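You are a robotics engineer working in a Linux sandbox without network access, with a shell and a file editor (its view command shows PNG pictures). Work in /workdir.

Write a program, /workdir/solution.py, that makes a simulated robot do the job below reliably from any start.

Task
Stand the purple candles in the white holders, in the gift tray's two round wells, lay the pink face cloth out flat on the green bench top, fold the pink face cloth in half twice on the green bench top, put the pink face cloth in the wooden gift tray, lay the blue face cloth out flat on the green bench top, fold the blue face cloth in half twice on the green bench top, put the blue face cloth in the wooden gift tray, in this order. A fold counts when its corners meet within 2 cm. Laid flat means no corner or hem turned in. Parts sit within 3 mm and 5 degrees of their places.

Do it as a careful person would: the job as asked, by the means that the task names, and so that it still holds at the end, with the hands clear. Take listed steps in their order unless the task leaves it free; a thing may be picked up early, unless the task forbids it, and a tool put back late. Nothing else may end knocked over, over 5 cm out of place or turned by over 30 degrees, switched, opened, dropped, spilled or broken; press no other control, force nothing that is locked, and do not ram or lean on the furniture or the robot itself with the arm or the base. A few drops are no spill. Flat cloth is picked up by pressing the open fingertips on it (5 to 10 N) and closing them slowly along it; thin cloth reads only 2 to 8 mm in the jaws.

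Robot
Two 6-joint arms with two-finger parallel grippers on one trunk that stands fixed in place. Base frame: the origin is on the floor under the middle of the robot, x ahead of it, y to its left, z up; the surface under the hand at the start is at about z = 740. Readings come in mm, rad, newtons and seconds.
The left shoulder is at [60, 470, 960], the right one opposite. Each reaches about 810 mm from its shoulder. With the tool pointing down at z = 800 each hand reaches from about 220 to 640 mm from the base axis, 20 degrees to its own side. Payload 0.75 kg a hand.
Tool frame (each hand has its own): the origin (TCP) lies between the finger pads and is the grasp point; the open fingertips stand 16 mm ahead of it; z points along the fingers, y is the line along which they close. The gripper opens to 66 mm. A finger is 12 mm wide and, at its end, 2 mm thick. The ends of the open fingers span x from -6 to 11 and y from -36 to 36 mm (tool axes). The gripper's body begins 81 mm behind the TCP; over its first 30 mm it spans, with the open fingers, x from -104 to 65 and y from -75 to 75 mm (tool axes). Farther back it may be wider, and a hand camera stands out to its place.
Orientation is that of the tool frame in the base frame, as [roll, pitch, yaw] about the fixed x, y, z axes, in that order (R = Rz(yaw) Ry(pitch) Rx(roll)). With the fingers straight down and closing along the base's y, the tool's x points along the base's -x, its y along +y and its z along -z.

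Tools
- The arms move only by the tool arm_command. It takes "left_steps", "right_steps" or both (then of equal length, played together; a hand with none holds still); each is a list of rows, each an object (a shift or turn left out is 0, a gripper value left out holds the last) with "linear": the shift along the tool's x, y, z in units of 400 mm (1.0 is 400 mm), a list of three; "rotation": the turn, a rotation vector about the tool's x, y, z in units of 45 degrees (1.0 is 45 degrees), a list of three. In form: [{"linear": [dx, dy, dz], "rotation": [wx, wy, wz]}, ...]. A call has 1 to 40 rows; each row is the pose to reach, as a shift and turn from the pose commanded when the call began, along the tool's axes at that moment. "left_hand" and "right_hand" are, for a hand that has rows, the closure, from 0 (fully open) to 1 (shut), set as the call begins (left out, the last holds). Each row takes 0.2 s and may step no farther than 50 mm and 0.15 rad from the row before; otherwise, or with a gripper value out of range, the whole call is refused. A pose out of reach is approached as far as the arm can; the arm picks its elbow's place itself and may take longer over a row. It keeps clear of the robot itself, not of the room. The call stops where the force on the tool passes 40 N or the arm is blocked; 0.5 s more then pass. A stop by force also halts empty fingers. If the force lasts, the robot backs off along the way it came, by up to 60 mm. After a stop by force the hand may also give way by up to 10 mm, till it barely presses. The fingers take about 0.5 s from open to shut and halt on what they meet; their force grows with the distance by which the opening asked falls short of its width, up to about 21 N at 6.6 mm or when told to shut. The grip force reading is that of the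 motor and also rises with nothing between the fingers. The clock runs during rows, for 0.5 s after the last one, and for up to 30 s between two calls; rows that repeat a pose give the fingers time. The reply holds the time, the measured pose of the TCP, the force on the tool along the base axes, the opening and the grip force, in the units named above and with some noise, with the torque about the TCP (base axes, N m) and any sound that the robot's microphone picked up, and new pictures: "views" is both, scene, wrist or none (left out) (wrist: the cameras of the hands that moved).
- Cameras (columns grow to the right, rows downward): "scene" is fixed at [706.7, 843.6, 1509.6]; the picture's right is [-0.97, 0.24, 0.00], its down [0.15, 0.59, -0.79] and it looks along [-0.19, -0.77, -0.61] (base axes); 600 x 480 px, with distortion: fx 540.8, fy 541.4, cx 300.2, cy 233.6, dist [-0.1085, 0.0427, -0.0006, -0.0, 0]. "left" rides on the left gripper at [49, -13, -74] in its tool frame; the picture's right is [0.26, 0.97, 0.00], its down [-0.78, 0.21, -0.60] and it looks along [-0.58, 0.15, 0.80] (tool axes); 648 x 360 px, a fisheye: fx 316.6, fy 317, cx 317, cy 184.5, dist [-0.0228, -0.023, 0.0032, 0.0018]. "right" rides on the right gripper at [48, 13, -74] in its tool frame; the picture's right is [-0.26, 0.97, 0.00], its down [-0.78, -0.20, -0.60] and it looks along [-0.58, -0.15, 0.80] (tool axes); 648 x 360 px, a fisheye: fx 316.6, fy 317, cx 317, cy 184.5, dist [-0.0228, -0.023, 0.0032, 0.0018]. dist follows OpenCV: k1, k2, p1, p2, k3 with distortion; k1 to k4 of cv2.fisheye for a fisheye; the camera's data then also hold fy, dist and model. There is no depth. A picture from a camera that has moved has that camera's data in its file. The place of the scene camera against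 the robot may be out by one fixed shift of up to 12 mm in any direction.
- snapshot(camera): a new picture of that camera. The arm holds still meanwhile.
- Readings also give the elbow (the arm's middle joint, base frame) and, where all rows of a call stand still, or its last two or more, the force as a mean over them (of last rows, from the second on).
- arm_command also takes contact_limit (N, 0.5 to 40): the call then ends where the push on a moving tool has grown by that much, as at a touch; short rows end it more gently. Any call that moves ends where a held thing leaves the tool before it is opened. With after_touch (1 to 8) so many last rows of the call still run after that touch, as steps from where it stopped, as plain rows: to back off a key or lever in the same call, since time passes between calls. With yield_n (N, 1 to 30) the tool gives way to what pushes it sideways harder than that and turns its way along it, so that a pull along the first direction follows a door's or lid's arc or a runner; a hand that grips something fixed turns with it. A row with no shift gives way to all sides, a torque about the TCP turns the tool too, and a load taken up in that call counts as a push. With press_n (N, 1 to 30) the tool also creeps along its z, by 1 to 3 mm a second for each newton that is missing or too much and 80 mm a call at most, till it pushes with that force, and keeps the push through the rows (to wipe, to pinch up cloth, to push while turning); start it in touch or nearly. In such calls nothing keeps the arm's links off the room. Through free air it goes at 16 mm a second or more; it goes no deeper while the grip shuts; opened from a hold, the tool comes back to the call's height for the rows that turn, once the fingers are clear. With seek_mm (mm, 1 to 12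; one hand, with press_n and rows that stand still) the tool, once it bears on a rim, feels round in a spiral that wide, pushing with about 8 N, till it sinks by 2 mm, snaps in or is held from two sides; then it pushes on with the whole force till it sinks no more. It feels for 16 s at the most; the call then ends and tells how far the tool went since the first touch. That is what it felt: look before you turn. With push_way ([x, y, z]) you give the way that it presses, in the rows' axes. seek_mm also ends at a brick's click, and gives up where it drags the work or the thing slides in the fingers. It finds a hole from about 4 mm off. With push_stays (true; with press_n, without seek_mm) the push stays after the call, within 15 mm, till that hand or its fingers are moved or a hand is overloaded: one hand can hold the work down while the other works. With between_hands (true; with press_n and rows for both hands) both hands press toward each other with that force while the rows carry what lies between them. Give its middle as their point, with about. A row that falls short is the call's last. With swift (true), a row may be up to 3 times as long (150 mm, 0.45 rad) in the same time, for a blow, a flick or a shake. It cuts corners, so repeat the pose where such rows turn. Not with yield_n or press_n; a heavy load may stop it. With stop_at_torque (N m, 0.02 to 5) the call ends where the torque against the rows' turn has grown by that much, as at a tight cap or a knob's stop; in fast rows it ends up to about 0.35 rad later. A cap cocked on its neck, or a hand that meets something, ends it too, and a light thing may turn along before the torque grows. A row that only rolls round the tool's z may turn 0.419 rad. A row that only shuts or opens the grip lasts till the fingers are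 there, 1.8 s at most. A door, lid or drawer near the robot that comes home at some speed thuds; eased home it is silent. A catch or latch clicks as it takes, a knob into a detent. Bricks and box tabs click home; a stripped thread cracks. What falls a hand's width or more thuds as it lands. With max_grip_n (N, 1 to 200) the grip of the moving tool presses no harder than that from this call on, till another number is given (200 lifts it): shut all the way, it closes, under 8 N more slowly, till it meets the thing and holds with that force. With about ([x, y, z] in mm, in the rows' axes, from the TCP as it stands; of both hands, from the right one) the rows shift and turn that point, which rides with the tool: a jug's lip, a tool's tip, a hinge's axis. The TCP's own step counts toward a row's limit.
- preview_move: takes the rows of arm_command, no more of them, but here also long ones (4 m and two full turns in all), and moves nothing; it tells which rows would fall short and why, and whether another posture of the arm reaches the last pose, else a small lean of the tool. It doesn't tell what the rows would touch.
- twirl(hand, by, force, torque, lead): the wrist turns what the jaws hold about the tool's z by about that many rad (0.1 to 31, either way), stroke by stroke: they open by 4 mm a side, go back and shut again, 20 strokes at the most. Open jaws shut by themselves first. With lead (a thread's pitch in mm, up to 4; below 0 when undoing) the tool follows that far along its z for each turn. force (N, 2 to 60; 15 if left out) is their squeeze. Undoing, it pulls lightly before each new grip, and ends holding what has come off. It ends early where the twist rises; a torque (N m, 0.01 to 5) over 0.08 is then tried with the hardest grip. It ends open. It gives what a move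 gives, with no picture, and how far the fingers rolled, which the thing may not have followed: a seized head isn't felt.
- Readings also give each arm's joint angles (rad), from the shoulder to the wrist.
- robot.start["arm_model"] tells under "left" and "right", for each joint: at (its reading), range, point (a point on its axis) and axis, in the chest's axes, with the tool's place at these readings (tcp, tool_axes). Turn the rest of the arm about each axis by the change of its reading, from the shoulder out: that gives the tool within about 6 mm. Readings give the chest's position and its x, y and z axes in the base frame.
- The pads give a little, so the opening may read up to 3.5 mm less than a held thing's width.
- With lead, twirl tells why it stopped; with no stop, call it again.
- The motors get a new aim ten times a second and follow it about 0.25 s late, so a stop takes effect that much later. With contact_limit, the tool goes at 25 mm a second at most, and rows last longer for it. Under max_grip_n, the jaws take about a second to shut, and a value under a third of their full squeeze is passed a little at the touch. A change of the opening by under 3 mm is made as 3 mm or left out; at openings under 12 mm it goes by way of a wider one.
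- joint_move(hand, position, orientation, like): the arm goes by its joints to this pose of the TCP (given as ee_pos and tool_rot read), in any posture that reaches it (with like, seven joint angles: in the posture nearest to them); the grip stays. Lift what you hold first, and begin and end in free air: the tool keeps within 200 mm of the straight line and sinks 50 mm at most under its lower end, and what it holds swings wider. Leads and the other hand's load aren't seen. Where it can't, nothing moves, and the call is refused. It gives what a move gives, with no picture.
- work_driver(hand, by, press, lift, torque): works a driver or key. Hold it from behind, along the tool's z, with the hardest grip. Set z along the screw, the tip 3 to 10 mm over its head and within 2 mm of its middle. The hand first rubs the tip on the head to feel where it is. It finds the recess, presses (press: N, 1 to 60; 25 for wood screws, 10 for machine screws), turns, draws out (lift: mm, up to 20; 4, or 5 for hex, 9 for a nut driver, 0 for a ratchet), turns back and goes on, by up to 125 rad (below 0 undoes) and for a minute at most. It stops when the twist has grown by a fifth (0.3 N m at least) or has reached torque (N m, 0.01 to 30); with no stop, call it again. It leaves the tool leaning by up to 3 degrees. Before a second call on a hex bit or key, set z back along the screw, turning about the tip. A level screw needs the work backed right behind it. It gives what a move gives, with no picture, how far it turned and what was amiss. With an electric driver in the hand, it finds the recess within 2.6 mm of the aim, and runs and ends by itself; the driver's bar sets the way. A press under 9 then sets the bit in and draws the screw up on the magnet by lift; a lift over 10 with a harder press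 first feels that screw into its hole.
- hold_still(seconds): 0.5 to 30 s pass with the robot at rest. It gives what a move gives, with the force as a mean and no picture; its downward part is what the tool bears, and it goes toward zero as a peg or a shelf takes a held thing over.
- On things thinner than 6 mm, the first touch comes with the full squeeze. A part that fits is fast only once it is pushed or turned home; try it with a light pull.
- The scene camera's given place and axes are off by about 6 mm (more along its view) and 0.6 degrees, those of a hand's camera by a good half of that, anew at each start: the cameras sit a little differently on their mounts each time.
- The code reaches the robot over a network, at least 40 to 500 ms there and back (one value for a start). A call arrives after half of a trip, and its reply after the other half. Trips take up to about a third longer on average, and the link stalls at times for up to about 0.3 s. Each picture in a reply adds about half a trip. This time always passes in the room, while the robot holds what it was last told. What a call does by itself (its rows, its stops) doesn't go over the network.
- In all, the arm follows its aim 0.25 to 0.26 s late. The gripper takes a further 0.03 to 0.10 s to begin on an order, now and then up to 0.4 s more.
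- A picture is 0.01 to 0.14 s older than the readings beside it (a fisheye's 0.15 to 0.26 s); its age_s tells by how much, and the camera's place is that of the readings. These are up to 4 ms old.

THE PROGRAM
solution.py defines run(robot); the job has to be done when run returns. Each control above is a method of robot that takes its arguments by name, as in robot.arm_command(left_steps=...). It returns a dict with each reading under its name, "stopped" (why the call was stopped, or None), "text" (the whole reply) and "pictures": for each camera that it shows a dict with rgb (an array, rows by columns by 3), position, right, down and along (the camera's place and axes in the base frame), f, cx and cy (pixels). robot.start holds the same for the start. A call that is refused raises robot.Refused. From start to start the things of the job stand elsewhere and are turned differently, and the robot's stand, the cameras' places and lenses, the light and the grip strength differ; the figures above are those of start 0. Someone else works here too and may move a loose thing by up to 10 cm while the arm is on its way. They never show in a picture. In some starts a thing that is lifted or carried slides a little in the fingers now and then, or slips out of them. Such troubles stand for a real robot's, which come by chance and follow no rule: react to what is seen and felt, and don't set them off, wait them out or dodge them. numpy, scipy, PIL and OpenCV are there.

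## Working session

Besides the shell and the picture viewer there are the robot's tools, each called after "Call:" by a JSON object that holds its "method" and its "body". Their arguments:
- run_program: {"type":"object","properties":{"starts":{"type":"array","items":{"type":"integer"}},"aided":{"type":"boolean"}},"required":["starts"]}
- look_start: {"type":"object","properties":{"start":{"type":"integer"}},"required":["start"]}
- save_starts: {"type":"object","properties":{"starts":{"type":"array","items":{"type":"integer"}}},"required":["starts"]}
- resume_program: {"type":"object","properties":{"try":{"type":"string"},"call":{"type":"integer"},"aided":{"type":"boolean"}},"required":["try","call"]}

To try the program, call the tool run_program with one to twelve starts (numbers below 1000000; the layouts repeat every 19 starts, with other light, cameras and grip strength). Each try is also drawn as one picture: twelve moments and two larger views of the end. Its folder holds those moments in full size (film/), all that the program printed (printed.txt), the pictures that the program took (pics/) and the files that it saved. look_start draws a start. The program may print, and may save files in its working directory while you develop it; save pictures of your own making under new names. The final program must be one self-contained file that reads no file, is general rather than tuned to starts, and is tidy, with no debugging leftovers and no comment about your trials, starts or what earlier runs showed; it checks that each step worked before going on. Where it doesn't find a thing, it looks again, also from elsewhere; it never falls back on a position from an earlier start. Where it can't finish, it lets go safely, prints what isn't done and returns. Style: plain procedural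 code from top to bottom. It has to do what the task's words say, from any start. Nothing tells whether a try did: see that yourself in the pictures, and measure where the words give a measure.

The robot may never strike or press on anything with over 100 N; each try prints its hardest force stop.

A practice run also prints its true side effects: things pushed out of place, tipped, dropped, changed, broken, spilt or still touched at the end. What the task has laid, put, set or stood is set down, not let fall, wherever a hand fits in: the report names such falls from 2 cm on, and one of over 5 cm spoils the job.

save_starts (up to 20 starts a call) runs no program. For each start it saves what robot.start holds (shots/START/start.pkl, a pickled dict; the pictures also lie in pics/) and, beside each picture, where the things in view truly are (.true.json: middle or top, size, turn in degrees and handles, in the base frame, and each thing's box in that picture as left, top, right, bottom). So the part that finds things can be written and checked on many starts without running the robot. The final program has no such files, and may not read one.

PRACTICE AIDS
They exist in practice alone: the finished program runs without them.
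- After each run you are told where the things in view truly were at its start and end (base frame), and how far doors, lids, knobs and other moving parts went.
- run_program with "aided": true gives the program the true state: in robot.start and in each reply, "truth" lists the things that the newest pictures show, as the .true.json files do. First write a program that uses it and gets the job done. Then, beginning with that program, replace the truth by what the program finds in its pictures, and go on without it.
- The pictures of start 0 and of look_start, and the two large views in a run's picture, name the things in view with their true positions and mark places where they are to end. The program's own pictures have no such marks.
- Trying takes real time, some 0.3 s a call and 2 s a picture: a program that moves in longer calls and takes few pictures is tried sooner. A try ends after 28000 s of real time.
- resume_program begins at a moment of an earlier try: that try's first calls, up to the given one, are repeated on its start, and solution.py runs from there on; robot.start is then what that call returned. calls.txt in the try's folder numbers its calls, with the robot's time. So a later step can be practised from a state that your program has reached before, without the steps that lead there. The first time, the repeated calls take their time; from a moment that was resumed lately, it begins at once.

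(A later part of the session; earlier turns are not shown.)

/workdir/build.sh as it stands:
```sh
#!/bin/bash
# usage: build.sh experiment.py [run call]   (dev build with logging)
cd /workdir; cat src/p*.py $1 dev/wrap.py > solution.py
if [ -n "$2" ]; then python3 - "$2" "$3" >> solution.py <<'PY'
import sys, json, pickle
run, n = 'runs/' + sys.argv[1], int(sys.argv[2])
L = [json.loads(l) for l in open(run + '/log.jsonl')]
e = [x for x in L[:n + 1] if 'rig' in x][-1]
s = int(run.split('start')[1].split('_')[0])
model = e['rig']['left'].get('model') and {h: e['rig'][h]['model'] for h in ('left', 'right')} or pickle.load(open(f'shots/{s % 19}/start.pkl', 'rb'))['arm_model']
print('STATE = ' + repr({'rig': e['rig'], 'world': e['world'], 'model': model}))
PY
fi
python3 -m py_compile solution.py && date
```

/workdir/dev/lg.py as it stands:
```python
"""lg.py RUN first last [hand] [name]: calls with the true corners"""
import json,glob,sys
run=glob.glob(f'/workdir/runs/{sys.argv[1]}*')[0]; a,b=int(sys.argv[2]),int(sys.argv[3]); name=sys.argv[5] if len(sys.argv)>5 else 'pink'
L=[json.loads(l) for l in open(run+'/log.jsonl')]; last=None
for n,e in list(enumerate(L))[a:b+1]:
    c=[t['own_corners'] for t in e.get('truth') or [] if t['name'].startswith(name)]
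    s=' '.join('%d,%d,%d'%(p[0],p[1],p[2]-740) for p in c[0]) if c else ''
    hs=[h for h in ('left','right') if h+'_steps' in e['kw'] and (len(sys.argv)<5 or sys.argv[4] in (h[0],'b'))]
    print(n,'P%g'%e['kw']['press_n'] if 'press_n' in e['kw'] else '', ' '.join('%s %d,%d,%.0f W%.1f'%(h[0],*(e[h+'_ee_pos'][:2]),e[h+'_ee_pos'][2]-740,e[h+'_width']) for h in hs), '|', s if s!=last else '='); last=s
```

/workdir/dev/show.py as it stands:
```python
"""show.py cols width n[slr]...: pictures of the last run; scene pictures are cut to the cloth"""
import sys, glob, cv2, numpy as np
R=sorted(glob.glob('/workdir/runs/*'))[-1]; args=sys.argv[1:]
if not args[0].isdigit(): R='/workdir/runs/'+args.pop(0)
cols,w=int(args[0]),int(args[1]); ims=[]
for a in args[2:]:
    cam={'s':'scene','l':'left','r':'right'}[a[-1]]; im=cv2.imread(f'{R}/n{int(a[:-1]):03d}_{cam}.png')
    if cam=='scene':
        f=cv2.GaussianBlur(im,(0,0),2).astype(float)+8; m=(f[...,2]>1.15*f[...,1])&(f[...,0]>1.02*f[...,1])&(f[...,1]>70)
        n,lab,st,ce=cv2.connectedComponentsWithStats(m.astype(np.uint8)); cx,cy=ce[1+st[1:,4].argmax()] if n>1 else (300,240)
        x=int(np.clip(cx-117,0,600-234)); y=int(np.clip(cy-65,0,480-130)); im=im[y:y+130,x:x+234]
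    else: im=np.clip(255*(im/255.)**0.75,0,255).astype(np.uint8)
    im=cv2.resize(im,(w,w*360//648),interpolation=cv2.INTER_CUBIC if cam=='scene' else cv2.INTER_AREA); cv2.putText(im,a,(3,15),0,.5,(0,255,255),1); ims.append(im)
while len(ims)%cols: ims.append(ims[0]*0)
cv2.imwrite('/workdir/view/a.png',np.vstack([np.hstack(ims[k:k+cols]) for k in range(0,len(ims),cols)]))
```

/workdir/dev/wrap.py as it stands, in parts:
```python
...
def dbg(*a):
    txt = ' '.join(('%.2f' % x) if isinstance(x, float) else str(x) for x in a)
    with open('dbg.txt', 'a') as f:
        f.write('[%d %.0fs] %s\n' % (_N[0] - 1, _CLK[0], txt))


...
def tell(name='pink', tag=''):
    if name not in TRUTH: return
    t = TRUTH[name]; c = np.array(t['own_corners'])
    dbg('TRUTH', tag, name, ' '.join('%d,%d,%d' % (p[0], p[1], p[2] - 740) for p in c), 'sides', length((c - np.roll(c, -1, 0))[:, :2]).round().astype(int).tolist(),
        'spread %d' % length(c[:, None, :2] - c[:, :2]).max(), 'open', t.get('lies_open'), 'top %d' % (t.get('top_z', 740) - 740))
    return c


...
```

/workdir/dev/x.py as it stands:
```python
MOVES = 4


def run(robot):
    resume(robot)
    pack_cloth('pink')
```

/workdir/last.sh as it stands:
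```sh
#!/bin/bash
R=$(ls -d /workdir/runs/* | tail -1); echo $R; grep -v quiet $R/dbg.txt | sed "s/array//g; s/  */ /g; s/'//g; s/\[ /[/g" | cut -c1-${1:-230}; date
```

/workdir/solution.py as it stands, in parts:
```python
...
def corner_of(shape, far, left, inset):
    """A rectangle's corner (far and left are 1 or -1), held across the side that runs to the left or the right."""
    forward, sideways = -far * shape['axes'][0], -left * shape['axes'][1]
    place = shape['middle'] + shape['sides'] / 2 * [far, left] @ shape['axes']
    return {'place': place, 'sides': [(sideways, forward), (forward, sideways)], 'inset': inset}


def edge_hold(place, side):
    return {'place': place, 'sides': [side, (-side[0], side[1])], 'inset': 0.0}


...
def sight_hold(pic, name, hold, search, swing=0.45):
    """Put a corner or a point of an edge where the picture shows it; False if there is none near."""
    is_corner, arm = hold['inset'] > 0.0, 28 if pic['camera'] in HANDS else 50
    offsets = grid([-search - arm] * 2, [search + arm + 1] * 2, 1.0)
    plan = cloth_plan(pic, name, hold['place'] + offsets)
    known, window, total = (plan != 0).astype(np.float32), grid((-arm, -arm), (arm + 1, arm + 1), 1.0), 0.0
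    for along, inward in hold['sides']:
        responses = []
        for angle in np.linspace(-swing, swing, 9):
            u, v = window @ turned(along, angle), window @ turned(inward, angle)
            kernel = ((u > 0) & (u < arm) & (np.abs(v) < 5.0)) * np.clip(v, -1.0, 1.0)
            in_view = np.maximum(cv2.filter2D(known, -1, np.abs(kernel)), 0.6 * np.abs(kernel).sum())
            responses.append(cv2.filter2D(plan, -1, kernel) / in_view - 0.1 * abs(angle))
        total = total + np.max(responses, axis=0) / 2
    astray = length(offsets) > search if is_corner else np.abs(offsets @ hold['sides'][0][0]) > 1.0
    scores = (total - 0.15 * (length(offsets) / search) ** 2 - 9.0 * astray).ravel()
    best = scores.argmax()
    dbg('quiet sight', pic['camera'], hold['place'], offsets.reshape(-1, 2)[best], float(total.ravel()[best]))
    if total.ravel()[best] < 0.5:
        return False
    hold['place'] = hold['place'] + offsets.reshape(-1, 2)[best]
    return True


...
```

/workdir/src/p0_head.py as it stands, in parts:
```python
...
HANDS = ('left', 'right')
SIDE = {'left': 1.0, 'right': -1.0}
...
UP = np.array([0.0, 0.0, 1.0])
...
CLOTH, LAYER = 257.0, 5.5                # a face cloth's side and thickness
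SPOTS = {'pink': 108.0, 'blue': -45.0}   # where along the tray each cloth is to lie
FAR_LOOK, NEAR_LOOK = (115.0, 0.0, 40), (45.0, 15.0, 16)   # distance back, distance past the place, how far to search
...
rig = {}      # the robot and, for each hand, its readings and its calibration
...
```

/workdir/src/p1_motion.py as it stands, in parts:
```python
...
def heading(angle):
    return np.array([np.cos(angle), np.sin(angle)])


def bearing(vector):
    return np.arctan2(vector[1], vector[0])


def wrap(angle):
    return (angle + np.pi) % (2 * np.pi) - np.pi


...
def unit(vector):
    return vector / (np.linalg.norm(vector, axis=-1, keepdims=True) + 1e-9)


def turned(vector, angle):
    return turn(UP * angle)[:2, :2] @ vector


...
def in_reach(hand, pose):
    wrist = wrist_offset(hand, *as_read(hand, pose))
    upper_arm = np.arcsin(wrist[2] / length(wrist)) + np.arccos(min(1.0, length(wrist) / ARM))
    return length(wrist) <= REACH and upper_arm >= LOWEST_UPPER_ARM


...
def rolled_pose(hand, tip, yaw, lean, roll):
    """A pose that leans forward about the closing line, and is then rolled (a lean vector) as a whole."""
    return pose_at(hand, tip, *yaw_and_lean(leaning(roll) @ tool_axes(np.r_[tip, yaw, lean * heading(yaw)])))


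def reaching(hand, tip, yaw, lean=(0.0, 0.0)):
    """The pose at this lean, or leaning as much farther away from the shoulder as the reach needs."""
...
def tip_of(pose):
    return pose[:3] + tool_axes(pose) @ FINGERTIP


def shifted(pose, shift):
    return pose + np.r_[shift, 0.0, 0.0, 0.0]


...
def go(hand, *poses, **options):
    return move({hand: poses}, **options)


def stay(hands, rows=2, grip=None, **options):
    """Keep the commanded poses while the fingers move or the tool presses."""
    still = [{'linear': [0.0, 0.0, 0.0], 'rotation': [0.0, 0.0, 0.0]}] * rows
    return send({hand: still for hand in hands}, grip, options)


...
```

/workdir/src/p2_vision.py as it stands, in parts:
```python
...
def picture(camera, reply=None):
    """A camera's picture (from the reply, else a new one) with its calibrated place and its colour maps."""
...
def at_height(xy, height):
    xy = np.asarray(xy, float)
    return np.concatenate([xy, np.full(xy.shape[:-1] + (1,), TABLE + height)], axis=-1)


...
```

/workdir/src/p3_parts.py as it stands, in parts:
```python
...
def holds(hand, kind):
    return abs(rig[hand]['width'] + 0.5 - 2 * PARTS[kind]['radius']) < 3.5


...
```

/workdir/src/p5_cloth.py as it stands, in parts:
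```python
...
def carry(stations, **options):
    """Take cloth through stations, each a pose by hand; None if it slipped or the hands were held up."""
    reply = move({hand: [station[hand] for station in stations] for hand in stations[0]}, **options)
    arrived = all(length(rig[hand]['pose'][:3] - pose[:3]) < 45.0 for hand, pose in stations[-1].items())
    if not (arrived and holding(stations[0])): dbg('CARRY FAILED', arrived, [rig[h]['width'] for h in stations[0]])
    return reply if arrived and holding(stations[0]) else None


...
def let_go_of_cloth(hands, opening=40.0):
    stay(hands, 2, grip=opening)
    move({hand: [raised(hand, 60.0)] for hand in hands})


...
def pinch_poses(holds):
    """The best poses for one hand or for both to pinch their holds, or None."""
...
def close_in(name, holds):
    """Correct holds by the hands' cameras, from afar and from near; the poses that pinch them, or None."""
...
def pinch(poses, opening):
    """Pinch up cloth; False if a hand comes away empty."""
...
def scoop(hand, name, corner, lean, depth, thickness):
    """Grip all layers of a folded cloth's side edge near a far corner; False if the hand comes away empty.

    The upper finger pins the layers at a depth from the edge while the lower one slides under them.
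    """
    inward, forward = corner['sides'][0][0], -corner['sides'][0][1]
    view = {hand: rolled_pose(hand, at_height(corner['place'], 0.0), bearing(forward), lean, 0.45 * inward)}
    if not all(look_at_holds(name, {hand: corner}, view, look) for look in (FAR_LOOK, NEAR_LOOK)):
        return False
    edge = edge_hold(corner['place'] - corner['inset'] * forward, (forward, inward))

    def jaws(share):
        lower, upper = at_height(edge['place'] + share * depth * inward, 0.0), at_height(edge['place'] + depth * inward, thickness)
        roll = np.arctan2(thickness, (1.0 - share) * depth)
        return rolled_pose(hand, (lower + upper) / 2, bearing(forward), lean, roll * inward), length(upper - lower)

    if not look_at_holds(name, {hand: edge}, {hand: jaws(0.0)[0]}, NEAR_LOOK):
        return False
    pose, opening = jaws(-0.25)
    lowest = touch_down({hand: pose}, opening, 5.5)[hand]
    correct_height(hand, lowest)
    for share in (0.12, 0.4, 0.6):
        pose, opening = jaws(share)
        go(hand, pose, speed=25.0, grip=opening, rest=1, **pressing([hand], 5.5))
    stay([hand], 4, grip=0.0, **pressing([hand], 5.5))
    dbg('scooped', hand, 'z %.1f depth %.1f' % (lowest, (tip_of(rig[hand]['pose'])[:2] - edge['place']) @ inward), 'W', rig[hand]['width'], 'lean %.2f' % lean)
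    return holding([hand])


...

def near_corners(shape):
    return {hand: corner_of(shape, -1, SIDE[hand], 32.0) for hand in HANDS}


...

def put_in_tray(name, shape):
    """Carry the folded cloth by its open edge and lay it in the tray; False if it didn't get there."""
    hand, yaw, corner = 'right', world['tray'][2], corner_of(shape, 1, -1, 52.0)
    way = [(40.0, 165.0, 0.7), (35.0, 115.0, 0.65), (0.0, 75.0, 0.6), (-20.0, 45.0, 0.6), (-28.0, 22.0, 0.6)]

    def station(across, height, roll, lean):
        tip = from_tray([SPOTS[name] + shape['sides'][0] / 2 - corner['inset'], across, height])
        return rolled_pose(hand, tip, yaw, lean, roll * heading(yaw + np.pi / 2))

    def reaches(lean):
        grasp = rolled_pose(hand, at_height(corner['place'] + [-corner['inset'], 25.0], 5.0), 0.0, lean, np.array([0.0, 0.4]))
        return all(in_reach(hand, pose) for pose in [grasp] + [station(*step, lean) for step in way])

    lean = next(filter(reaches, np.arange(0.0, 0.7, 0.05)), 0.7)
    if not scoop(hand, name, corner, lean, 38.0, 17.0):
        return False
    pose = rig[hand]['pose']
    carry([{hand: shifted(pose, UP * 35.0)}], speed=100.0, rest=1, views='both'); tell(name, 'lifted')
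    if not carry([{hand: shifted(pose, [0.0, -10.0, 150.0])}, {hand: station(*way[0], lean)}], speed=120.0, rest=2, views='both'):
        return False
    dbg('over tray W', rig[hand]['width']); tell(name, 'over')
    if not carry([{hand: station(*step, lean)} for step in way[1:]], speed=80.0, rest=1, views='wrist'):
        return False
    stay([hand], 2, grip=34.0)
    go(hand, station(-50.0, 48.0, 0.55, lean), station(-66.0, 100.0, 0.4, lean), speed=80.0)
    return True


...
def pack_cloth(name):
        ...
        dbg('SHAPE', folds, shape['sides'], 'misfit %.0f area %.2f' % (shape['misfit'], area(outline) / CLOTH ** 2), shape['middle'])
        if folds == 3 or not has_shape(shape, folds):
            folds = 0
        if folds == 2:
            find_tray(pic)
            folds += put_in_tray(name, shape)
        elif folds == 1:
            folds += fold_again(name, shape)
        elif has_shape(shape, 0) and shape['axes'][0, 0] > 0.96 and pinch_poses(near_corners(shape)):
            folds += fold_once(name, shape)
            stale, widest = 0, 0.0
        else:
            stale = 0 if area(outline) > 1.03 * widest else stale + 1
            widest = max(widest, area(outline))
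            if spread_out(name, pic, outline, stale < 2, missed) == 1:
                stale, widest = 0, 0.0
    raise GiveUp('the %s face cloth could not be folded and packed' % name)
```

```bash
cd /workdir && python3 dev/lg.py 027 4 11; python3 dev/lg.py 025 5 11; python3 dev/lg.py 027 15 26; sed -n 150,160p runs/027_start2/calls.txt | tr '\n' ';'; python3 dev/show.py 3 480 12s 22l 23l 27s 37r 42s
```

```text
4  l 281,176,55 W29.6 r 294,-77,61 W30.2 | 545,-62,3 287,-75,6 280,182,12 530,192,10
5  l 408,151,18 W51.5 r 415,-39,19 W52.1 | 545,-63,3 290,-75,7 285,183,12 530,192,10
6 P6.5 l 408,151,18 W51.6 r 416,-38,19 W52.1 | =
7 P6.5 l 410,150,18 W6.9 r 417,-36,18 W7.5 | 528,-62,3 316,-72,6 309,183,12 511,188,10
8  l 511,151,144 W6.8 r 515,-37,147 W6.8 | 545,-59,20 509,-68,31 484,185,35 508,177,22
9  l 320,151,34 W6.6 r 325,-38,32 W6.8 | 439,-62,3 418,-68,3 409,190,3 425,192,8
10  l 320,152,34 W29.6 r 324,-38,32 W29.8 | 440,-62,3 418,-68,3 409,190,3 426,192,8
11  l 306,158,96 W29.6 r 313,-43,95 W29.8 | =
5  l 409,158,18 W51.7 r 419,-46,19 W52.3 | 545,-62,3 288,-75,7 281,182,12 530,192,10
6 P7 l 409,158,18 W51.7 r 420,-45,18 W52.3 | =
7 P7 l 410,156,18 W7.8 r 421,-43,18 W7.7 | 524,-63,3 310,-75,6 302,182,12 508,190,10
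8  l 408,157,149 W7.2 r 418,-44,147 W5.9 | 437,-64,33 404,-68,19 399,188,21 420,182,30
9  l 544,152,148 W7.2 r 536,-48,158 W4.7 | 573,-63,59 530,-64,41 548,171,18 567,164,29
10  l 340,144,29 W7.2 r 368,-54,55 W4.7 | 462,-76,9 469,-77,3 459,179,3 448,173,17
11  l 340,147,28 W30.2 r 366,-54,55 W29.6 | 461,-75,9 468,-77,3 459,179,3 449,174,17
15  l 383,205,55 W29.6 | 440,-62,3 418,-68,3 409,190,3 426,192,8
16  l 373,187,19 W40.0 | 440,-62,3 418,-68,3 410,190,3 426,191,8
17 P5.5 l 374,187,19 W40.2 | 440,-62,3 418,-68,3 410,189,3 426,191,8
18 P5.5 l 381,174,21 W28.2 | 441,-58,3 419,-64,3 417,183,3 434,185,8
19 P5.5 l 379,172,18 W18.5 | 441,-58,3 419,-64,3 415,181,3 432,184,7
20 P5.5 l 379,170,18 W13.0 | 441,-58,3 419,-64,3 414,174,3 433,176,8
21 P5.5 l 379,170,17 W3.6 | 441,-58,3 419,-64,3 414,177,3 431,179,13
22  l 372,311,22 W3.5 | 428,66,3 407,61,3 406,319,3 424,320,12
23  l 371,121,68 W3.0 | 429,67,3 407,62,3 404,137,47 422,125,62
24  l 374,77,36 W3.0 | 428,65,4 406,61,3 407,92,22 422,68,20
25  l 374,77,35 W26.0 | 428,65,3 406,61,3 408,90,21 424,66,13
26  l 372,45,95 W26.0 | 428,65,3 406,61,3 408,89,22 426,67,13
150 297.7 s arm_command;151 299.6 s arm_command;152 305.9 s arm_command;153 309.2 s arm_command;154 312.1 s arm_command;155 314.3 s arm_command;156 316.1 s arm_command;157 320.7 s arm_command;158 324.2 s arm_command;159 326.1 s arm_command;160 328.1 s arm_command;
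```

View /workdir/view/a.png

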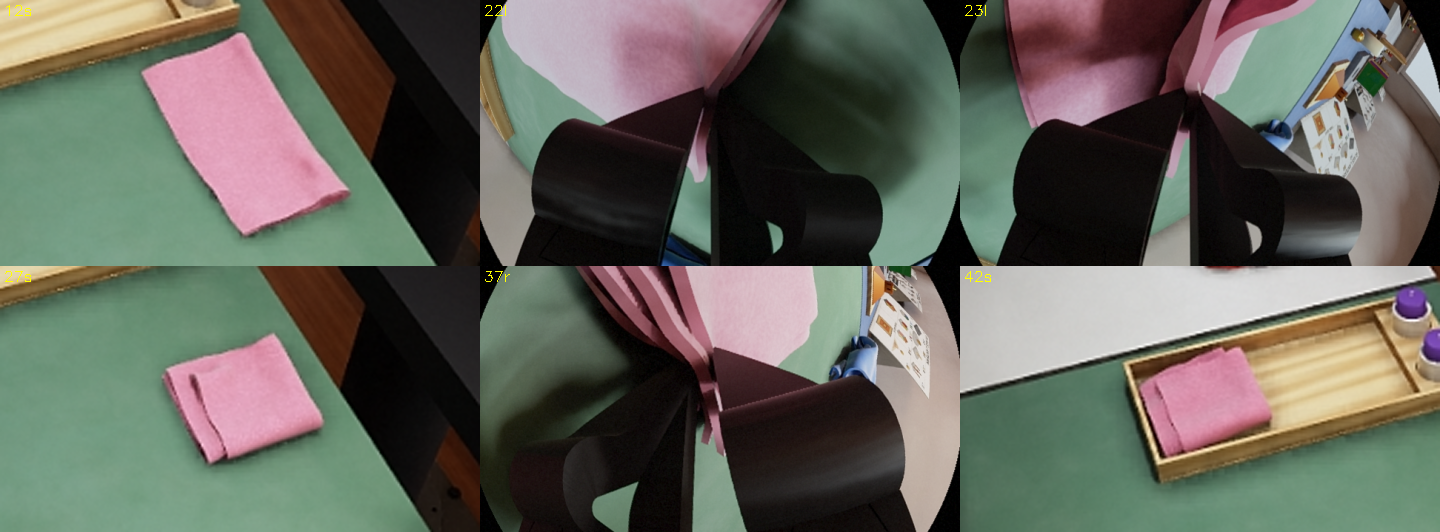

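```bash
cd /workdir && cp src/p5_cloth.py dev/p5_midlift.bak && python3 - <<'E'
s=open('src/p5_cloth.py').read()
s=s.replace("near a far corner; False","by a near corner; False")
s=s.replace("inward, forward = corner['sides'][0][0], -corner['sides'][0][1]","inward, forward = corner['sides'][0]")
s=s.replace("edge_hold(corner['place'] - corner['inset'] * forward,","edge_hold(corner['place'] + corner['inset'] * forward,")
a=s.index('def near_corners(shape):'); b=s.index('def put_in_tray(name, shape):')
s=s[:a]+'''def far_corners(shape):
    return {hand: corner_of(shape, 1, SIDE[hand], 17.0) for hand in HANDS}


def fold_once(name, shape):
    """Bring the far corners onto the near ones with both hands; False if that went wrong.

    Drawing the cloth taut first tells how much of it went into the fingers. The upper half is laid a little to the
    right, as the second fold takes up more of the lower half.
    """
    holds, (forward, left) = far_corners(shape), shape['axes']
    if not pinch(close_in(name, holds), 30.0):
        return False
    tell(name, 'pinched')
    goals = {hand: corner_of(shape, -1, SIDE[hand], (tip_of(rig[hand]['pose'])[:2] - hold['place']) @ hold['sides'][0][0])
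             for hand, hold in holds.items()}
    taut = {hand: reaching(hand, at_height(tip_of(rig[hand]['pose'])[:2] + 18.0 * forward, 9.0), rig[hand]['pose'][3],
                           rig[hand]['pose'][4:]) for hand in HANDS}
    if carry([taut], speed=60.0) is None:
        return False
    starts = {hand: rig[hand]['pose'] for hand in HANDS}
    tell(name, 'taut'); dbg('taut tips', [tip_of(p) for p in starts.values()], 'insets', [round(g['inset']) for g in goals.values()])
    for hand, goal in goals.items():
        goal['place'] += holds[hand]['place'] - far_corners(shape)[hand]['place'] + 38.0 * forward

    def station(share, height):
        poses = {}
        for hand, goal in goals.items():
            start, tip, along = starts[hand], tip_of(starts[hand])[:2], goal['sides'][0][0]
            gathered = np.clip(CLOTH - (tip - goal['place']) @ forward, 8.0, 42.0)
            end = goal['place'] + goal['inset'] * along + gathered * forward - 9.0 * left
            yaw = start[3] + 2 * share * wrap(bearing(along) - start[3])
            poses[hand] = reaching(hand, at_height(tip * (1 - share) + end * share, height), yaw,
                                   start[4:] * (1 - share) + 0.1 * heading(yaw) * share)
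        return poses

    arc = [(0.06, 38.0), (0.25, 82.0), (0.5, 98.0), (0.7, 86.0), (0.83, 58.0)]
    reply = carry([station(*step) for step in arc], speed=120.0, rest=2, views='wrist')
    if reply is None:
        return False
    for hand, goal in goals.items():
        sight_hold(picture(hand, reply), name, goal, 26, 0.2)
    tell(name, 'arc'); dbg('goals', [g['place'] for g in goals.values()], 'gathered', [round(CLOTH - (tip_of(starts[h])[:2] - g['place']) @ forward) for h, g in goals.items()])
    if carry([station(0.96, 28.0), station(1.0, 13.0)], speed=60.0, rest=1) is None:
        return False
    tell(name, 'down'); dbg('fold 1 at', [tip_of(rig[h]['pose']) for h in HANDS], [tip_of(rig[h]['pose']) - tip_of(station(1.0, 13.0)[h]) for h in HANDS])
    let_go_of_cloth(HANDS, 30.0)
    return True


def fold_again(name, shape):
    """Draw the strip to the left and turn its left half over like a page; False if that went wrong."""
    hand, lean, corner = 'left', 0.15, corner_of(shape, -1, 1, 48.0)
    scene_error = -corner['place']
    if not scoop(hand, name, corner, lean, 36.0, 6.5):
        return False
    scene_error += corner['place']
    tip = tip_of(rig[hand]['pose'])[:2]
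    inset, span = (tip - corner['place']) @ shape['axes'][0], CLOTH - 28.0

    def page(place, height, roll, axis):
        return {hand: rolled_pose(hand, at_height(place, height), bearing(axis) - np.pi / 2, lean, roll * axis)}

    nearest = next(y for y in np.arange(0.0, 400.0, 5.0)
                   if in_reach(hand, page([tip[0], y], 25.0, 0.7, np.array([0.0, 1.0]))[hand]))
    start, tail = np.array([tip[0], max(nearest + span - 15.0, tip[1] + 25.0)]), tip - span * shape['axes'][1]
    for place in np.linspace(tip, start, 10):
        tail = place - span * unit(place - tail)
    axis = unit(start - tail)
    reply = carry([{hand: shifted(rig[hand]['pose'], UP * 14.0)}, page(start, 20.0, -0.45, axis)], speed=120.0, rest=1, views='both')
    if reply is None:
        return False
    start, forward = tip_of(rig[hand]['pose'])[:2], turned(axis, -np.pi / 2)
    corner = {'place': tail - inset * forward - scene_error, 'sides': [(forward, axis), (axis, forward)], 'inset': inset}
    if sight_hold(picture('scene', reply), name, corner, 35, 0.2):
        tail = corner['place'] + scene_error + inset * forward
    axis = unit(start - tail)
    forward = turned(axis, -np.pi / 2)
    edge = edge_hold(tail - 12.0 * forward, (forward, axis))
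    tell(name, 'dragged')
    dbg('tail', tail, 'inset %.1f' % inset, 'scene error', scene_error, 'W', rig[hand]['width'], 'tip', tip_of(rig[hand]['pose']))

    def station(share, height, roll):
        outside = (start - edge['place']) @ axis
        return page(start - share * (outside - np.clip(CLOTH + 3.0 - outside, 12.0, 45.0)) * axis, height, roll, axis)

    arc = [(0.06, 42.0, -0.3), (0.25, 78.0, -0.1), (0.5, 92.0, 0.3), (0.66, 84.0, 0.6), (0.8, 62.0, 0.7)]
    reply = carry([station(*step) for step in arc], speed=120.0, rest=2, views='wrist')
    if reply is None:
        return False
    sight_hold(picture(hand, reply), name, edge, 22, 0.15)
    if carry([station(0.94, 39.0, 0.7), station(1.0, 25.0, 0.7)], speed=60.0, rest=1) is None:
        return False
    dbg('fold 2 at', tip_of(rig[hand]['pose']), tip_of(rig[hand]['pose']) - tip_of(station(1.0, 25.0, 0.7)[hand]), 'W', rig[hand]['width'], 'edge', edge['place'], 'gathered %.0f' % (CLOTH + 3.0 - (start - edge['place']) @ axis))
    stay([hand], 2, grip=26.0)
    go(hand, station(1.12, 45.0, 0.6)[hand], station(1.17, 85.0, 0.4)[hand], speed=80.0)
    return True


'''+s[b:]
s=s.replace("pinch_poses(near_corners(shape))","pinch_poses(far_corners(shape))")
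s=s.replace("corner_of(shape, 1, -1, 52.0)","corner_of(shape, -1, -1, 55.0)")
s=s.replace("SPOTS[name] + shape['sides'][0] / 2 - corner['inset']","SPOTS[name] - shape['sides'][0] / 2 + corner['inset']")
s=s.replace("corner['place'] + [-corner['inset'], 25.0]","corner['place'] + [corner['inset'], 25.0]")
open('src/p5_cloth.py','w').write(s)
h=open('src/p0_head.py').read()
h=h.replace("{'pink': 108.0, 'blue': -45.0}","{'pink': 101.0, 'blue': -45.0}")
open('src/p0_head.py','w').write(h)
E
./build.sh dev/x.py 012_start2 14; grep -n "seated\|sight\|look_at\|mouth" runs/011_start5/dbg.txt | sed "s/array//g; s/  */ /g" | tail -12; grep -n "look_at\|sight\|mouth\|tray" runs/011_start1/dbg.txt | sed "s/array//g; s/  */ /g"| head -12
```

```text
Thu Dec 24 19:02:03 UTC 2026
74:[67 119s] sight [44, 45, 45] [ 0.2 0.4 -0.1] [0.3 0.2 0.7]
75:[67 119s] seated candle 14 [-0.7 0.8 0. ] [-2.8 -0.4 0.2]
92:[91 160s] sight [35, 38, 37] [-0.2 -0.4 0.2] [-1.7 -0.7 -0.2]
93:[91 160s] mouth [16, 26] [-1.4 2.1 -0. ] foot [ 3.7 -0.8 15.9]
95:[92 162s] sight [37, 35, 33] [0.1 0.1 0. ] [ 0.6 0.1 -0.5]
96:[92 162s] mouth [25, 29] [ 0. 0.4 -0. ] foot [ 3.9 -0.2 15. ]
106:[99 170s] sight [41, 40, 35] [-0. -0.1 -0. ] [-0.8 0.2 0.3]
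107:[99 170s] mouth [26, 23] [-1. 0.1 -0. ] foot [ 5.4 1.4 14.6]
109:[100 172s] sight [31, 34, 29] [-0.1 -0.2 -0. ] [ 0.2 0.1 -0.3]
110:[100 172s] mouth [23, 23] [-0.7 -0.2 0. ] foot [ 2.7 -0.2 11.4]
120:[108 181s] sight [58, 60, 61] [ 0.1 0.5 -0.1] [1.7 0. 0.9]
121:[108 181s] seated candle 34 [ 3.7 5.7 -0. ] [-1.1 1.2 -6.7]
1:[2 4s] tray [117, 184] [ 493. -295.8 -0. ] -0.02 -2.88
2:[3 9s] look_at_tray left 136 [ 2.9 -1.2 -0.9] [ 3.2 6.6 -6.5] [-1.8 1.5 -2.1]
3:[5 16s] look_at_tray right 175 [ 4.3 3.8 -6.3] [-4.2 6.3 3.3] [-0. 2.2 -2.8]
4:[6 18s] tray [182] [ 491.7 -290.6 -0. ] -0.04 -0.69
15:[15 32s] sight [10, 27, 23] [-0.1 -0.3 -1.5] [-3.4 -3.1 0.7]
16:[15 32s] mouth [10, 10] [ 0.1 0.2 -0. ] foot [ 1.7 3.6 14.9]
18:[16 34s] sight [20, 22, 22] [ 0. -0.1 -0.6] [-0.7 0.7 -1.6]
19:[16 34s] mouth [7, 4] [-0.1 0.3 -0. ] foot [-1.1 -0.7 9.1]
21:[23 45s] tray [186] [ 491.8 -290.2 -0. ] -0.15 -0.41
32:[32 60s] sight [28, 36, 36] [ 0.1 0.3 -0.5] [-1. 0. -1.7]
33:[32 60s] mouth [4, 9] [ 1.1 -0.9 0. ] foot [ 0.1 0.7 16.6]
35:[33 61s] sight [30, 33, 31] [-0.1 0.3 -0.3] [-0.5 0.4 -0.2]
```

Call:
{"method": "resume_program", "body": {"try": "012_start2", "call": 145, "aided": true}}

```text
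start 2: the program ran to its end; ended at 390 s after 43 calls; force stops 0; side effects: none; picture: runs/028_start2/film.png
truly, at the start (base frame, mm): white votive holder middle [308.0, 42.0, 764.0], turned 18.0 degrees; purple votive candle middle [405.0, 85.0, 774.0], turned -106.0 degrees; white votive holder middle [488.0, 143.0, 764.0], turned 86.0 degrees; purple votive candle middle [314.0, 142.0, 774.0], turned -60.0 degrees; pink face cloth middle [415.0, 354.0, 757.0], its own corners [[428.0, 440.0, 743.0], [383.0, 326.0, 743.0], [424.0, 343.0, 773.0], [509.0, 442.0, 743.0]], 39% lying open; green bench top top [599.0, 95.0, 740.0], turned -90.0 degrees; wooden gift tray top [526.0, -190.0, 745.0], turned -90.0 degrees; blue face cloth middle [601.0, 400.0, 767.0], its own corners [[591.0, 471.0, 743.0], [598.0, 367.0, 743.0], [560.0, 294.0, 743.0], [654.0, 396.0, 772.0]], 20% lying open; wooden gift tray middle [494.0, -190.0, 757.0], turned -90.0 degrees
truly, at the end (base frame, mm): white votive holder middle [334.0, -228.0, 769.0], turned -47.0 degrees; purple votive candle middle [335.0, -229.0, 785.0], turned -170.0 degrees; white votive holder middle [333.0, -144.0, 769.0], turned 6.0 degrees; purple votive candle middle [332.0, -145.0, 785.0], turned -127.0 degrees; pink face cloth middle [600.0, -190.0, 759.0], its own corners [[555.0, -268.0, 749.0], [548.0, -255.0, 748.0], [557.0, -256.0, 765.0], [560.0, -260.0, 760.0]], 27% lying open; green bench top top [599.0, 95.0, 740.0], turned -90.0 degrees; wooden gift tray top [530.0, -189.0, 745.0], turned -91.0 degrees; blue face cloth middle [601.0, 400.0, 767.0], its own corners [[591.0, 471.0, 743.0], [598.0, 367.0, 743.0], [560.0, 294.0, 743.0], [654.0, 396.0, 772.0]], 20%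 lying open; lantern knob middle [359.0, 590.0, 754.0], turned 90.0 degrees; cream pillar candle middle [359.0, 665.0, 778.0], turned -90.0 degrees; red t-shirt middle [505.0, -538.0, 771.0], its own corners (two of the hem, then the upper outer ends) [[434.0, -540.0, 741.0], [496.0, -539.0, 742.0], [534.0, -634.0, 741.0], [447.0, -458.0, 746.0]], the middle of its top edge [588.0, -536.0, 743.0], 19% lying open; brass candle cup middle [359.0, 745.0, 756.0], turned -90.0 degrees; wooden gift tray middle [498.0, -189.0, 757.0], turned -91.0 degrees; lantern roof middle [519.0, 655.0, 776.0], turned -90.0 degrees
real 335 s
```

```bash
cd /workdir && ./last.sh 200; grep quiet $(ls -d runs/* | tail -1)/dbg.txt | sed "s/array//g; s/  */ /g; s/quiet sight//"
```

```text
/workdir/runs/028_start2
[2 286s] TRUTH folds 0 pink 545,-62,3 287,-75,6 280,182,12 530,192,10 sides [258, 257, 250, 254] spread 361 open 1.00 top 12
[2 286s] SHAPE 0 [258.5 259.7] misfit 9 area 1.01 [415.6 57.1]
[7 299s] pinched left [532.6 168.4 756.3 -1.5 0. -0.2] z 7.8 [-0.1 -4.1 8. ] W 2.30
[7 299s] pinched right [538.9 -44.7 755.8 1.3 0.1 0.4] z 1.9 [1.6 8.3 2.4] W 3.60
[7 299s] TRUTH pinched pink 542,-49,4 317,-81,6 295,175,11 529,184,15 sides [227, 257, 234, 233] spread 339 open 0.93 top 19
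[8 300s] TRUTH taut pink 556,-47,4 331,-81,6 306,175,11 545,185,16 sides [228, 257, 239, 232] spread 341 open 0.95 top 20
[8 300s] taut tips [([548.5, 164.5, 745.3]), ([555.4, -30.5, 743. ])] insets [21, 25]
[9 304s] TRUTH arc pink 387,-65,56 331,-82,6 306,175,11 369,170,66 sides [59, 258, 63, 236] spread 258 open 0.52 top 66
[9 304s] goals [([304.7, 169.5]), ([330.1, -79. ])] gathered [13, 30]
[10 307s] TRUTH down pink 368,-73,21 331,-82,6 306,174,11 317,158,26 sides [38, 257, 19, 237] spread 257 open 0.51 top 26
[10 307s] fold 1 at [([322.9, 141.1, 752.9]), ([362.4, -62.2, 755.6])] [([3.7, 1.1, -0.1]), ([2.7, -0.6, 2.6])]
[13 314s] TRUTH folds 1 pink 339,-84,16 329,-79,6 313,178,10 311,167,16 sides [11, 257, 11, 253] spread 263 open 0.52 top 20
[13 314s] SHAPE 1 [128.7 269.7] misfit 8 area 0.51 [384.9 45.3]
[22 336s] scooped left z 1.5 depth 32.0 W 8.10 lean 0.15
[23 338s] TRUTH dragged pink 310,78,16 301,82,6 322,337,15 314,319,33 sides [10, 256, 20, 241] spread 259 open 0.50 top 34
[23 338s] tail [366.3 71.2] inset 49.6 scene error [8. -2.] W 7.80 tip [364.3 303.2 750.6]
[25 345s] fold 2 at [367.9 110.1 764.3] [2. 0.9 -0.7] W 7.50 edge [353.3 76.1] gathered 33
[28 352s] TRUTH folds 2 pink 309,79,11 301,83,5 315,86,23 313,83,17 sides [9, 14, 4, 6] spread 14 open 0.27 top 37
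[28 352s] SHAPE 2 [132.1 132. ] misfit 11 area 0.26 [368.5 136.3]
[28 352s] tray [124] [500.8 -192.5 -0. ] -1.08 0.04
[37 372s] scooped right z -1.9 depth 33.2 W 9.80 lean 0.00
[38 374s] TRUTH lifted pink 335,71,13 331,74,6 332,80,44 330,76,37 sides [5, 6, 4, 7] spread 9 open 0.25 top 44
[39 379s] over tray W 8.30
[39 379s] TRUTH over pink 572,-181,177 563,-174,176 568,-169,206 567,-174,201 sides [11, 7, 5, 9] spread 12 open 0.14 top 206
[43 390s] TRUTH folds 3 pink 555,-268,9 548,-255,8 557,-256,25 560,-260,20 sides [15, 9, 5, 9] spread 14 open 0.27 top 40
[43 390s] in tray [131.1 141.5] misfit 14 [6. -6.6]
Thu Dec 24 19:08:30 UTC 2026
[3 291s]  left [540. 191.6] [-8. -8.] 0.96
[3 291s]  right [549.5 -67.9] [-7. 10.] 0.97
[4 294s]  left [532. 183.6] [3. 1.] 0.96
[4 294s]  right [542.5 -57.9] [1. 0.] 0.96
[9 304s]  left [314.7 176.5] [-10. -7.] 0.90
[9 304s]  right [323.1 -66. ] [ 7. -13.] 0.96
[14 317s]  left [309.6 174.3] [ 7. -4.] 0.93
[15 319s]  left [316.6 170.3] [1. 2.] 0.95
[16 321s]  left [365.4 176.3] [-1. 4.] 0.95
[23 338s]  scene [321.7 75.1] [-13. -4.] 0.81
[24 342s]  left [354.3 71.1] [-1. 5.] 0.58
[29 357s]  right [299.3 73.5] [ 0. 10.] 0.94
[30 359s]  right [299.3 83.5] [ 1. -1.] 0.95
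[31 361s]  right [355.3 79.9] [-1. -4.] 0.95
```

```bash
cd /workdir && grep -h "seated" runs/01[01]_*/dbg.txt | sed "s/array//g; s/  */ /g; s/.*seated //" | sort -k1,1 -k2,2n | awk '{printf "%s; ", $0} END {print ""}'; grep -h "\] held" runs/011_*/dbg.txt | awk '{print $4,$5}' | sort -k1,1 -k2,2n | uniq -c | awk '{printf "%s %s x%s; ", $2,$3,$1}'; echo; sed "s/array//g; s/  */ /g" runs/011_start3/dbg.txt | grep -v quiet | sed -n 1,24p | cut -c1-170
```

```text
candle 14 [-0.7 0.8 0. ] [-2.8 -0.4 0.2]; candle 34 [ 3.7 5.7 -0. ] [-1.1 1.2 -6.7]; candle 43 [ 0.7 1.6 -0. ] [ 0. 0.6 -3.7]; candle 45 [ 0.7 1.4 -0. ] [-0.1 -1. -4.7]; candle 45 [ 0.8 1.2 -0. ] [ 2.3 -0.9 -5.1]; candle 46 [ 1.7 2.8 -0. ] [ 2. -0.5 -2.3]; candle 48 [ 0.8 2. -0. ] [-0.1 -0.5 -2.9]; candle 48 [ 1. 1.9 -0. ] [ 3.8 -0.4 -2.8]; candle 49 [-0.3 2. -0. ] [ 0.8 -0.3 -3.3]; candle 52 [ 1.5 2.2 -0. ] [-1.7 -1.5 -3.5]; holder 9 [ 0.6 -0.1 -0. ] [ 1.2 -0.3 0.3]; holder 41 [-0.2 0.6 0. ] [-2.1 0.5 1.8]; holder 45 [ 1. 1.6 -0. ] [-0.8 0.6 -6.2]; holder 46 [-1.2 0.7 0. ] [ 0.2 -0.8 1.7]; holder 46 [-1.9 1.1 0. ] [-3.1 -0.8 1. ]; holder 49 [-2.3 0.4 0. ] [0.5 0.7 1.8]; holder 50 [-0.6 -0.1 0. ] [1.2 0.3 1.5]; holder 51 [-1. 0.1 0. ] [-1.1 -0.6 0.8]; holder 51 [-2.4 -1. 0. ] [-0.2 0.5 0.7]; holder 56 [-0.9 -1.2 0. ] [0.8 1.2 1.9]; holder 65 [-0.6 -0.1 0. ] [1. 1.4 1.7]; 
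candle 8 x1; candle 9 x1; candle 11 x1; candle 12 x1; candle 33 x1; candle 34 x1; candle 35 x1; candle 36 x1; candle 37 x1; candle 38 x1; candle 39 x3; candle 40 x1; candle 41 x2; candle 42 x3; candle 43 x4; candle 44 x2; candle 45 x6; candle 46 x5; candle 47 x3; candle 48 x4; candle 49 x4; candle 50 x2; candle 51 x4; candle 53 x2; candle 54 x3; candle 55 x3; candle 56 x2; candle 64 x1; holder 10 x2; holder 11 x1; holder 21 x1; holder 30 x1; holder 37 x1; holder 38 x2; holder 39 x1; holder 40 x1; holder 42 x3; holder 43 x2; holder 44 x3; holder 45 x1; holder 46 x2; holder 47 x2; holder 48 x1; holder 49 x3; holder 50 x6; holder 51 x4; holder 52 x3; holder 53 x6; holder 54 x5; holder 55 x4; holder 56 x4; holder 57 x2; holder 58 x2; holder 59 x1; holder 60 x2; holder 61 x4; holder 63 x1; holder 64 x1; holder 66 x1; 
[2 4s] tray [119, 192] [ 492.6 -290.7 -0. ] -0.09 1.36
[3 9s] look_at_tray left 128 [ 0.4 -0.1 1.3] [ 2.6 1.3 -3.8] [1.4 0.2 0. ]
[5 16s] look_at_tray right 176 [-2.6 -2.2 4.4] [ 4.9 1.2 -0.2] [-4.4 -1.9 1.3]
[6 19s] tray [191] [ 496.4 -289.4 -0. ] -0.09 0.26
[6 19s] parts [('holder', ([341.8, 61. ])), ('holder', ([491.8, 61. ])), ('candle', ([437.8, 135. ])), ('candle', ([ 423.8, -149. ]))]
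[6 19s] stand holder 0 left [341.8 61. ] -0.97 0.25
[8 24s] pick left holder expected [341.8 61. ] seen [341.8 61. ] [341.5 62. 790.5] 71
[12 30s] held holder 47 [-2. 0.1 -9.5] [-14.7 0.1] top [342. 63.4 809.1] [ 0.5 -0.8]
[16 35s] STOPPED stopped in row 3 (left hand): the force on the tool changed by as much as was asked; the commanded pose now li
[19 42s] tray [194] [ 496.4 -289.2 -0. ] -0.05 0.45
[19 42s] parts [('holder', ([327.8, 25. ])), ('holder', ([491.8, 61. ])), ('candle', ([437.8, 135. ])), ('candle', ([ 423.8, -149. ]))]
[19 42s] stand holder 0 right [327.8 25. ] 1.07 0.00
[21 47s] pick right holder expected [327.8 25. ] seen [321.8 27. ] [322.4 27.3 786.4] 72
[26 55s] held holder 56 [ 1.3 1.1 -12.1] [-0. -0.1] top [319.2 28.9 805.2] [0.5 0.7]
[29 61s] held holder 48 [ -0.3 -0.1 -12.2] [ 0.2 -0.4] top [ 330.8 -331.7 826.3] [ 0.2 -0.1]
[29 61s] sight [16, 48, 55] [0.6 0.3 0.9] [-1.1 0.8 0.9]
[29 61s] mouth [33, 31] [-0.1 0.2 0. ] foot [ 0.7 -2.4 13.4]
[30 63s] held holder 51 [ -0.2 -0. -12.2] [ 0.1 -0.6] top [ 330.9 -328.9 821.6] [-0.3 -0.3]
[30 63s] sight [55, 59, 60] [0.3 0.2 0. ] [-0.2 -0.1 -0.6]
[30 63s] mouth [38, 37] [ 0. -0.1 0. ] foot [ 0.3 1.8 10.2]
[31 64s] foot [-1. -0.9 3.2]
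[32 65s] foot [ 0.1 -0.6 3.1]
[33 67s] held holder 38 [ 0.7 -0.5 -13.2] [-0.4 -2.6] top [ 330.1 -331. 806.5] [ 0.6 -1.9]
[33 67s] in [-1.5 1.2 -5.5]
```

```bash
cd /workdir && python3 dev/show.py 011_start5 2 560 67r 108r && cp view/a.png view/b.png && python3 dev/show.py 011_start1 2 560 5r 15r && python3 -c "
import cv2,numpy as np
cv2.imwrite('view/a.png',np.vstack([cv2.imread('view/b.png'),cv2.imread('view/a.png')]))"
```

```text
(no output)
```

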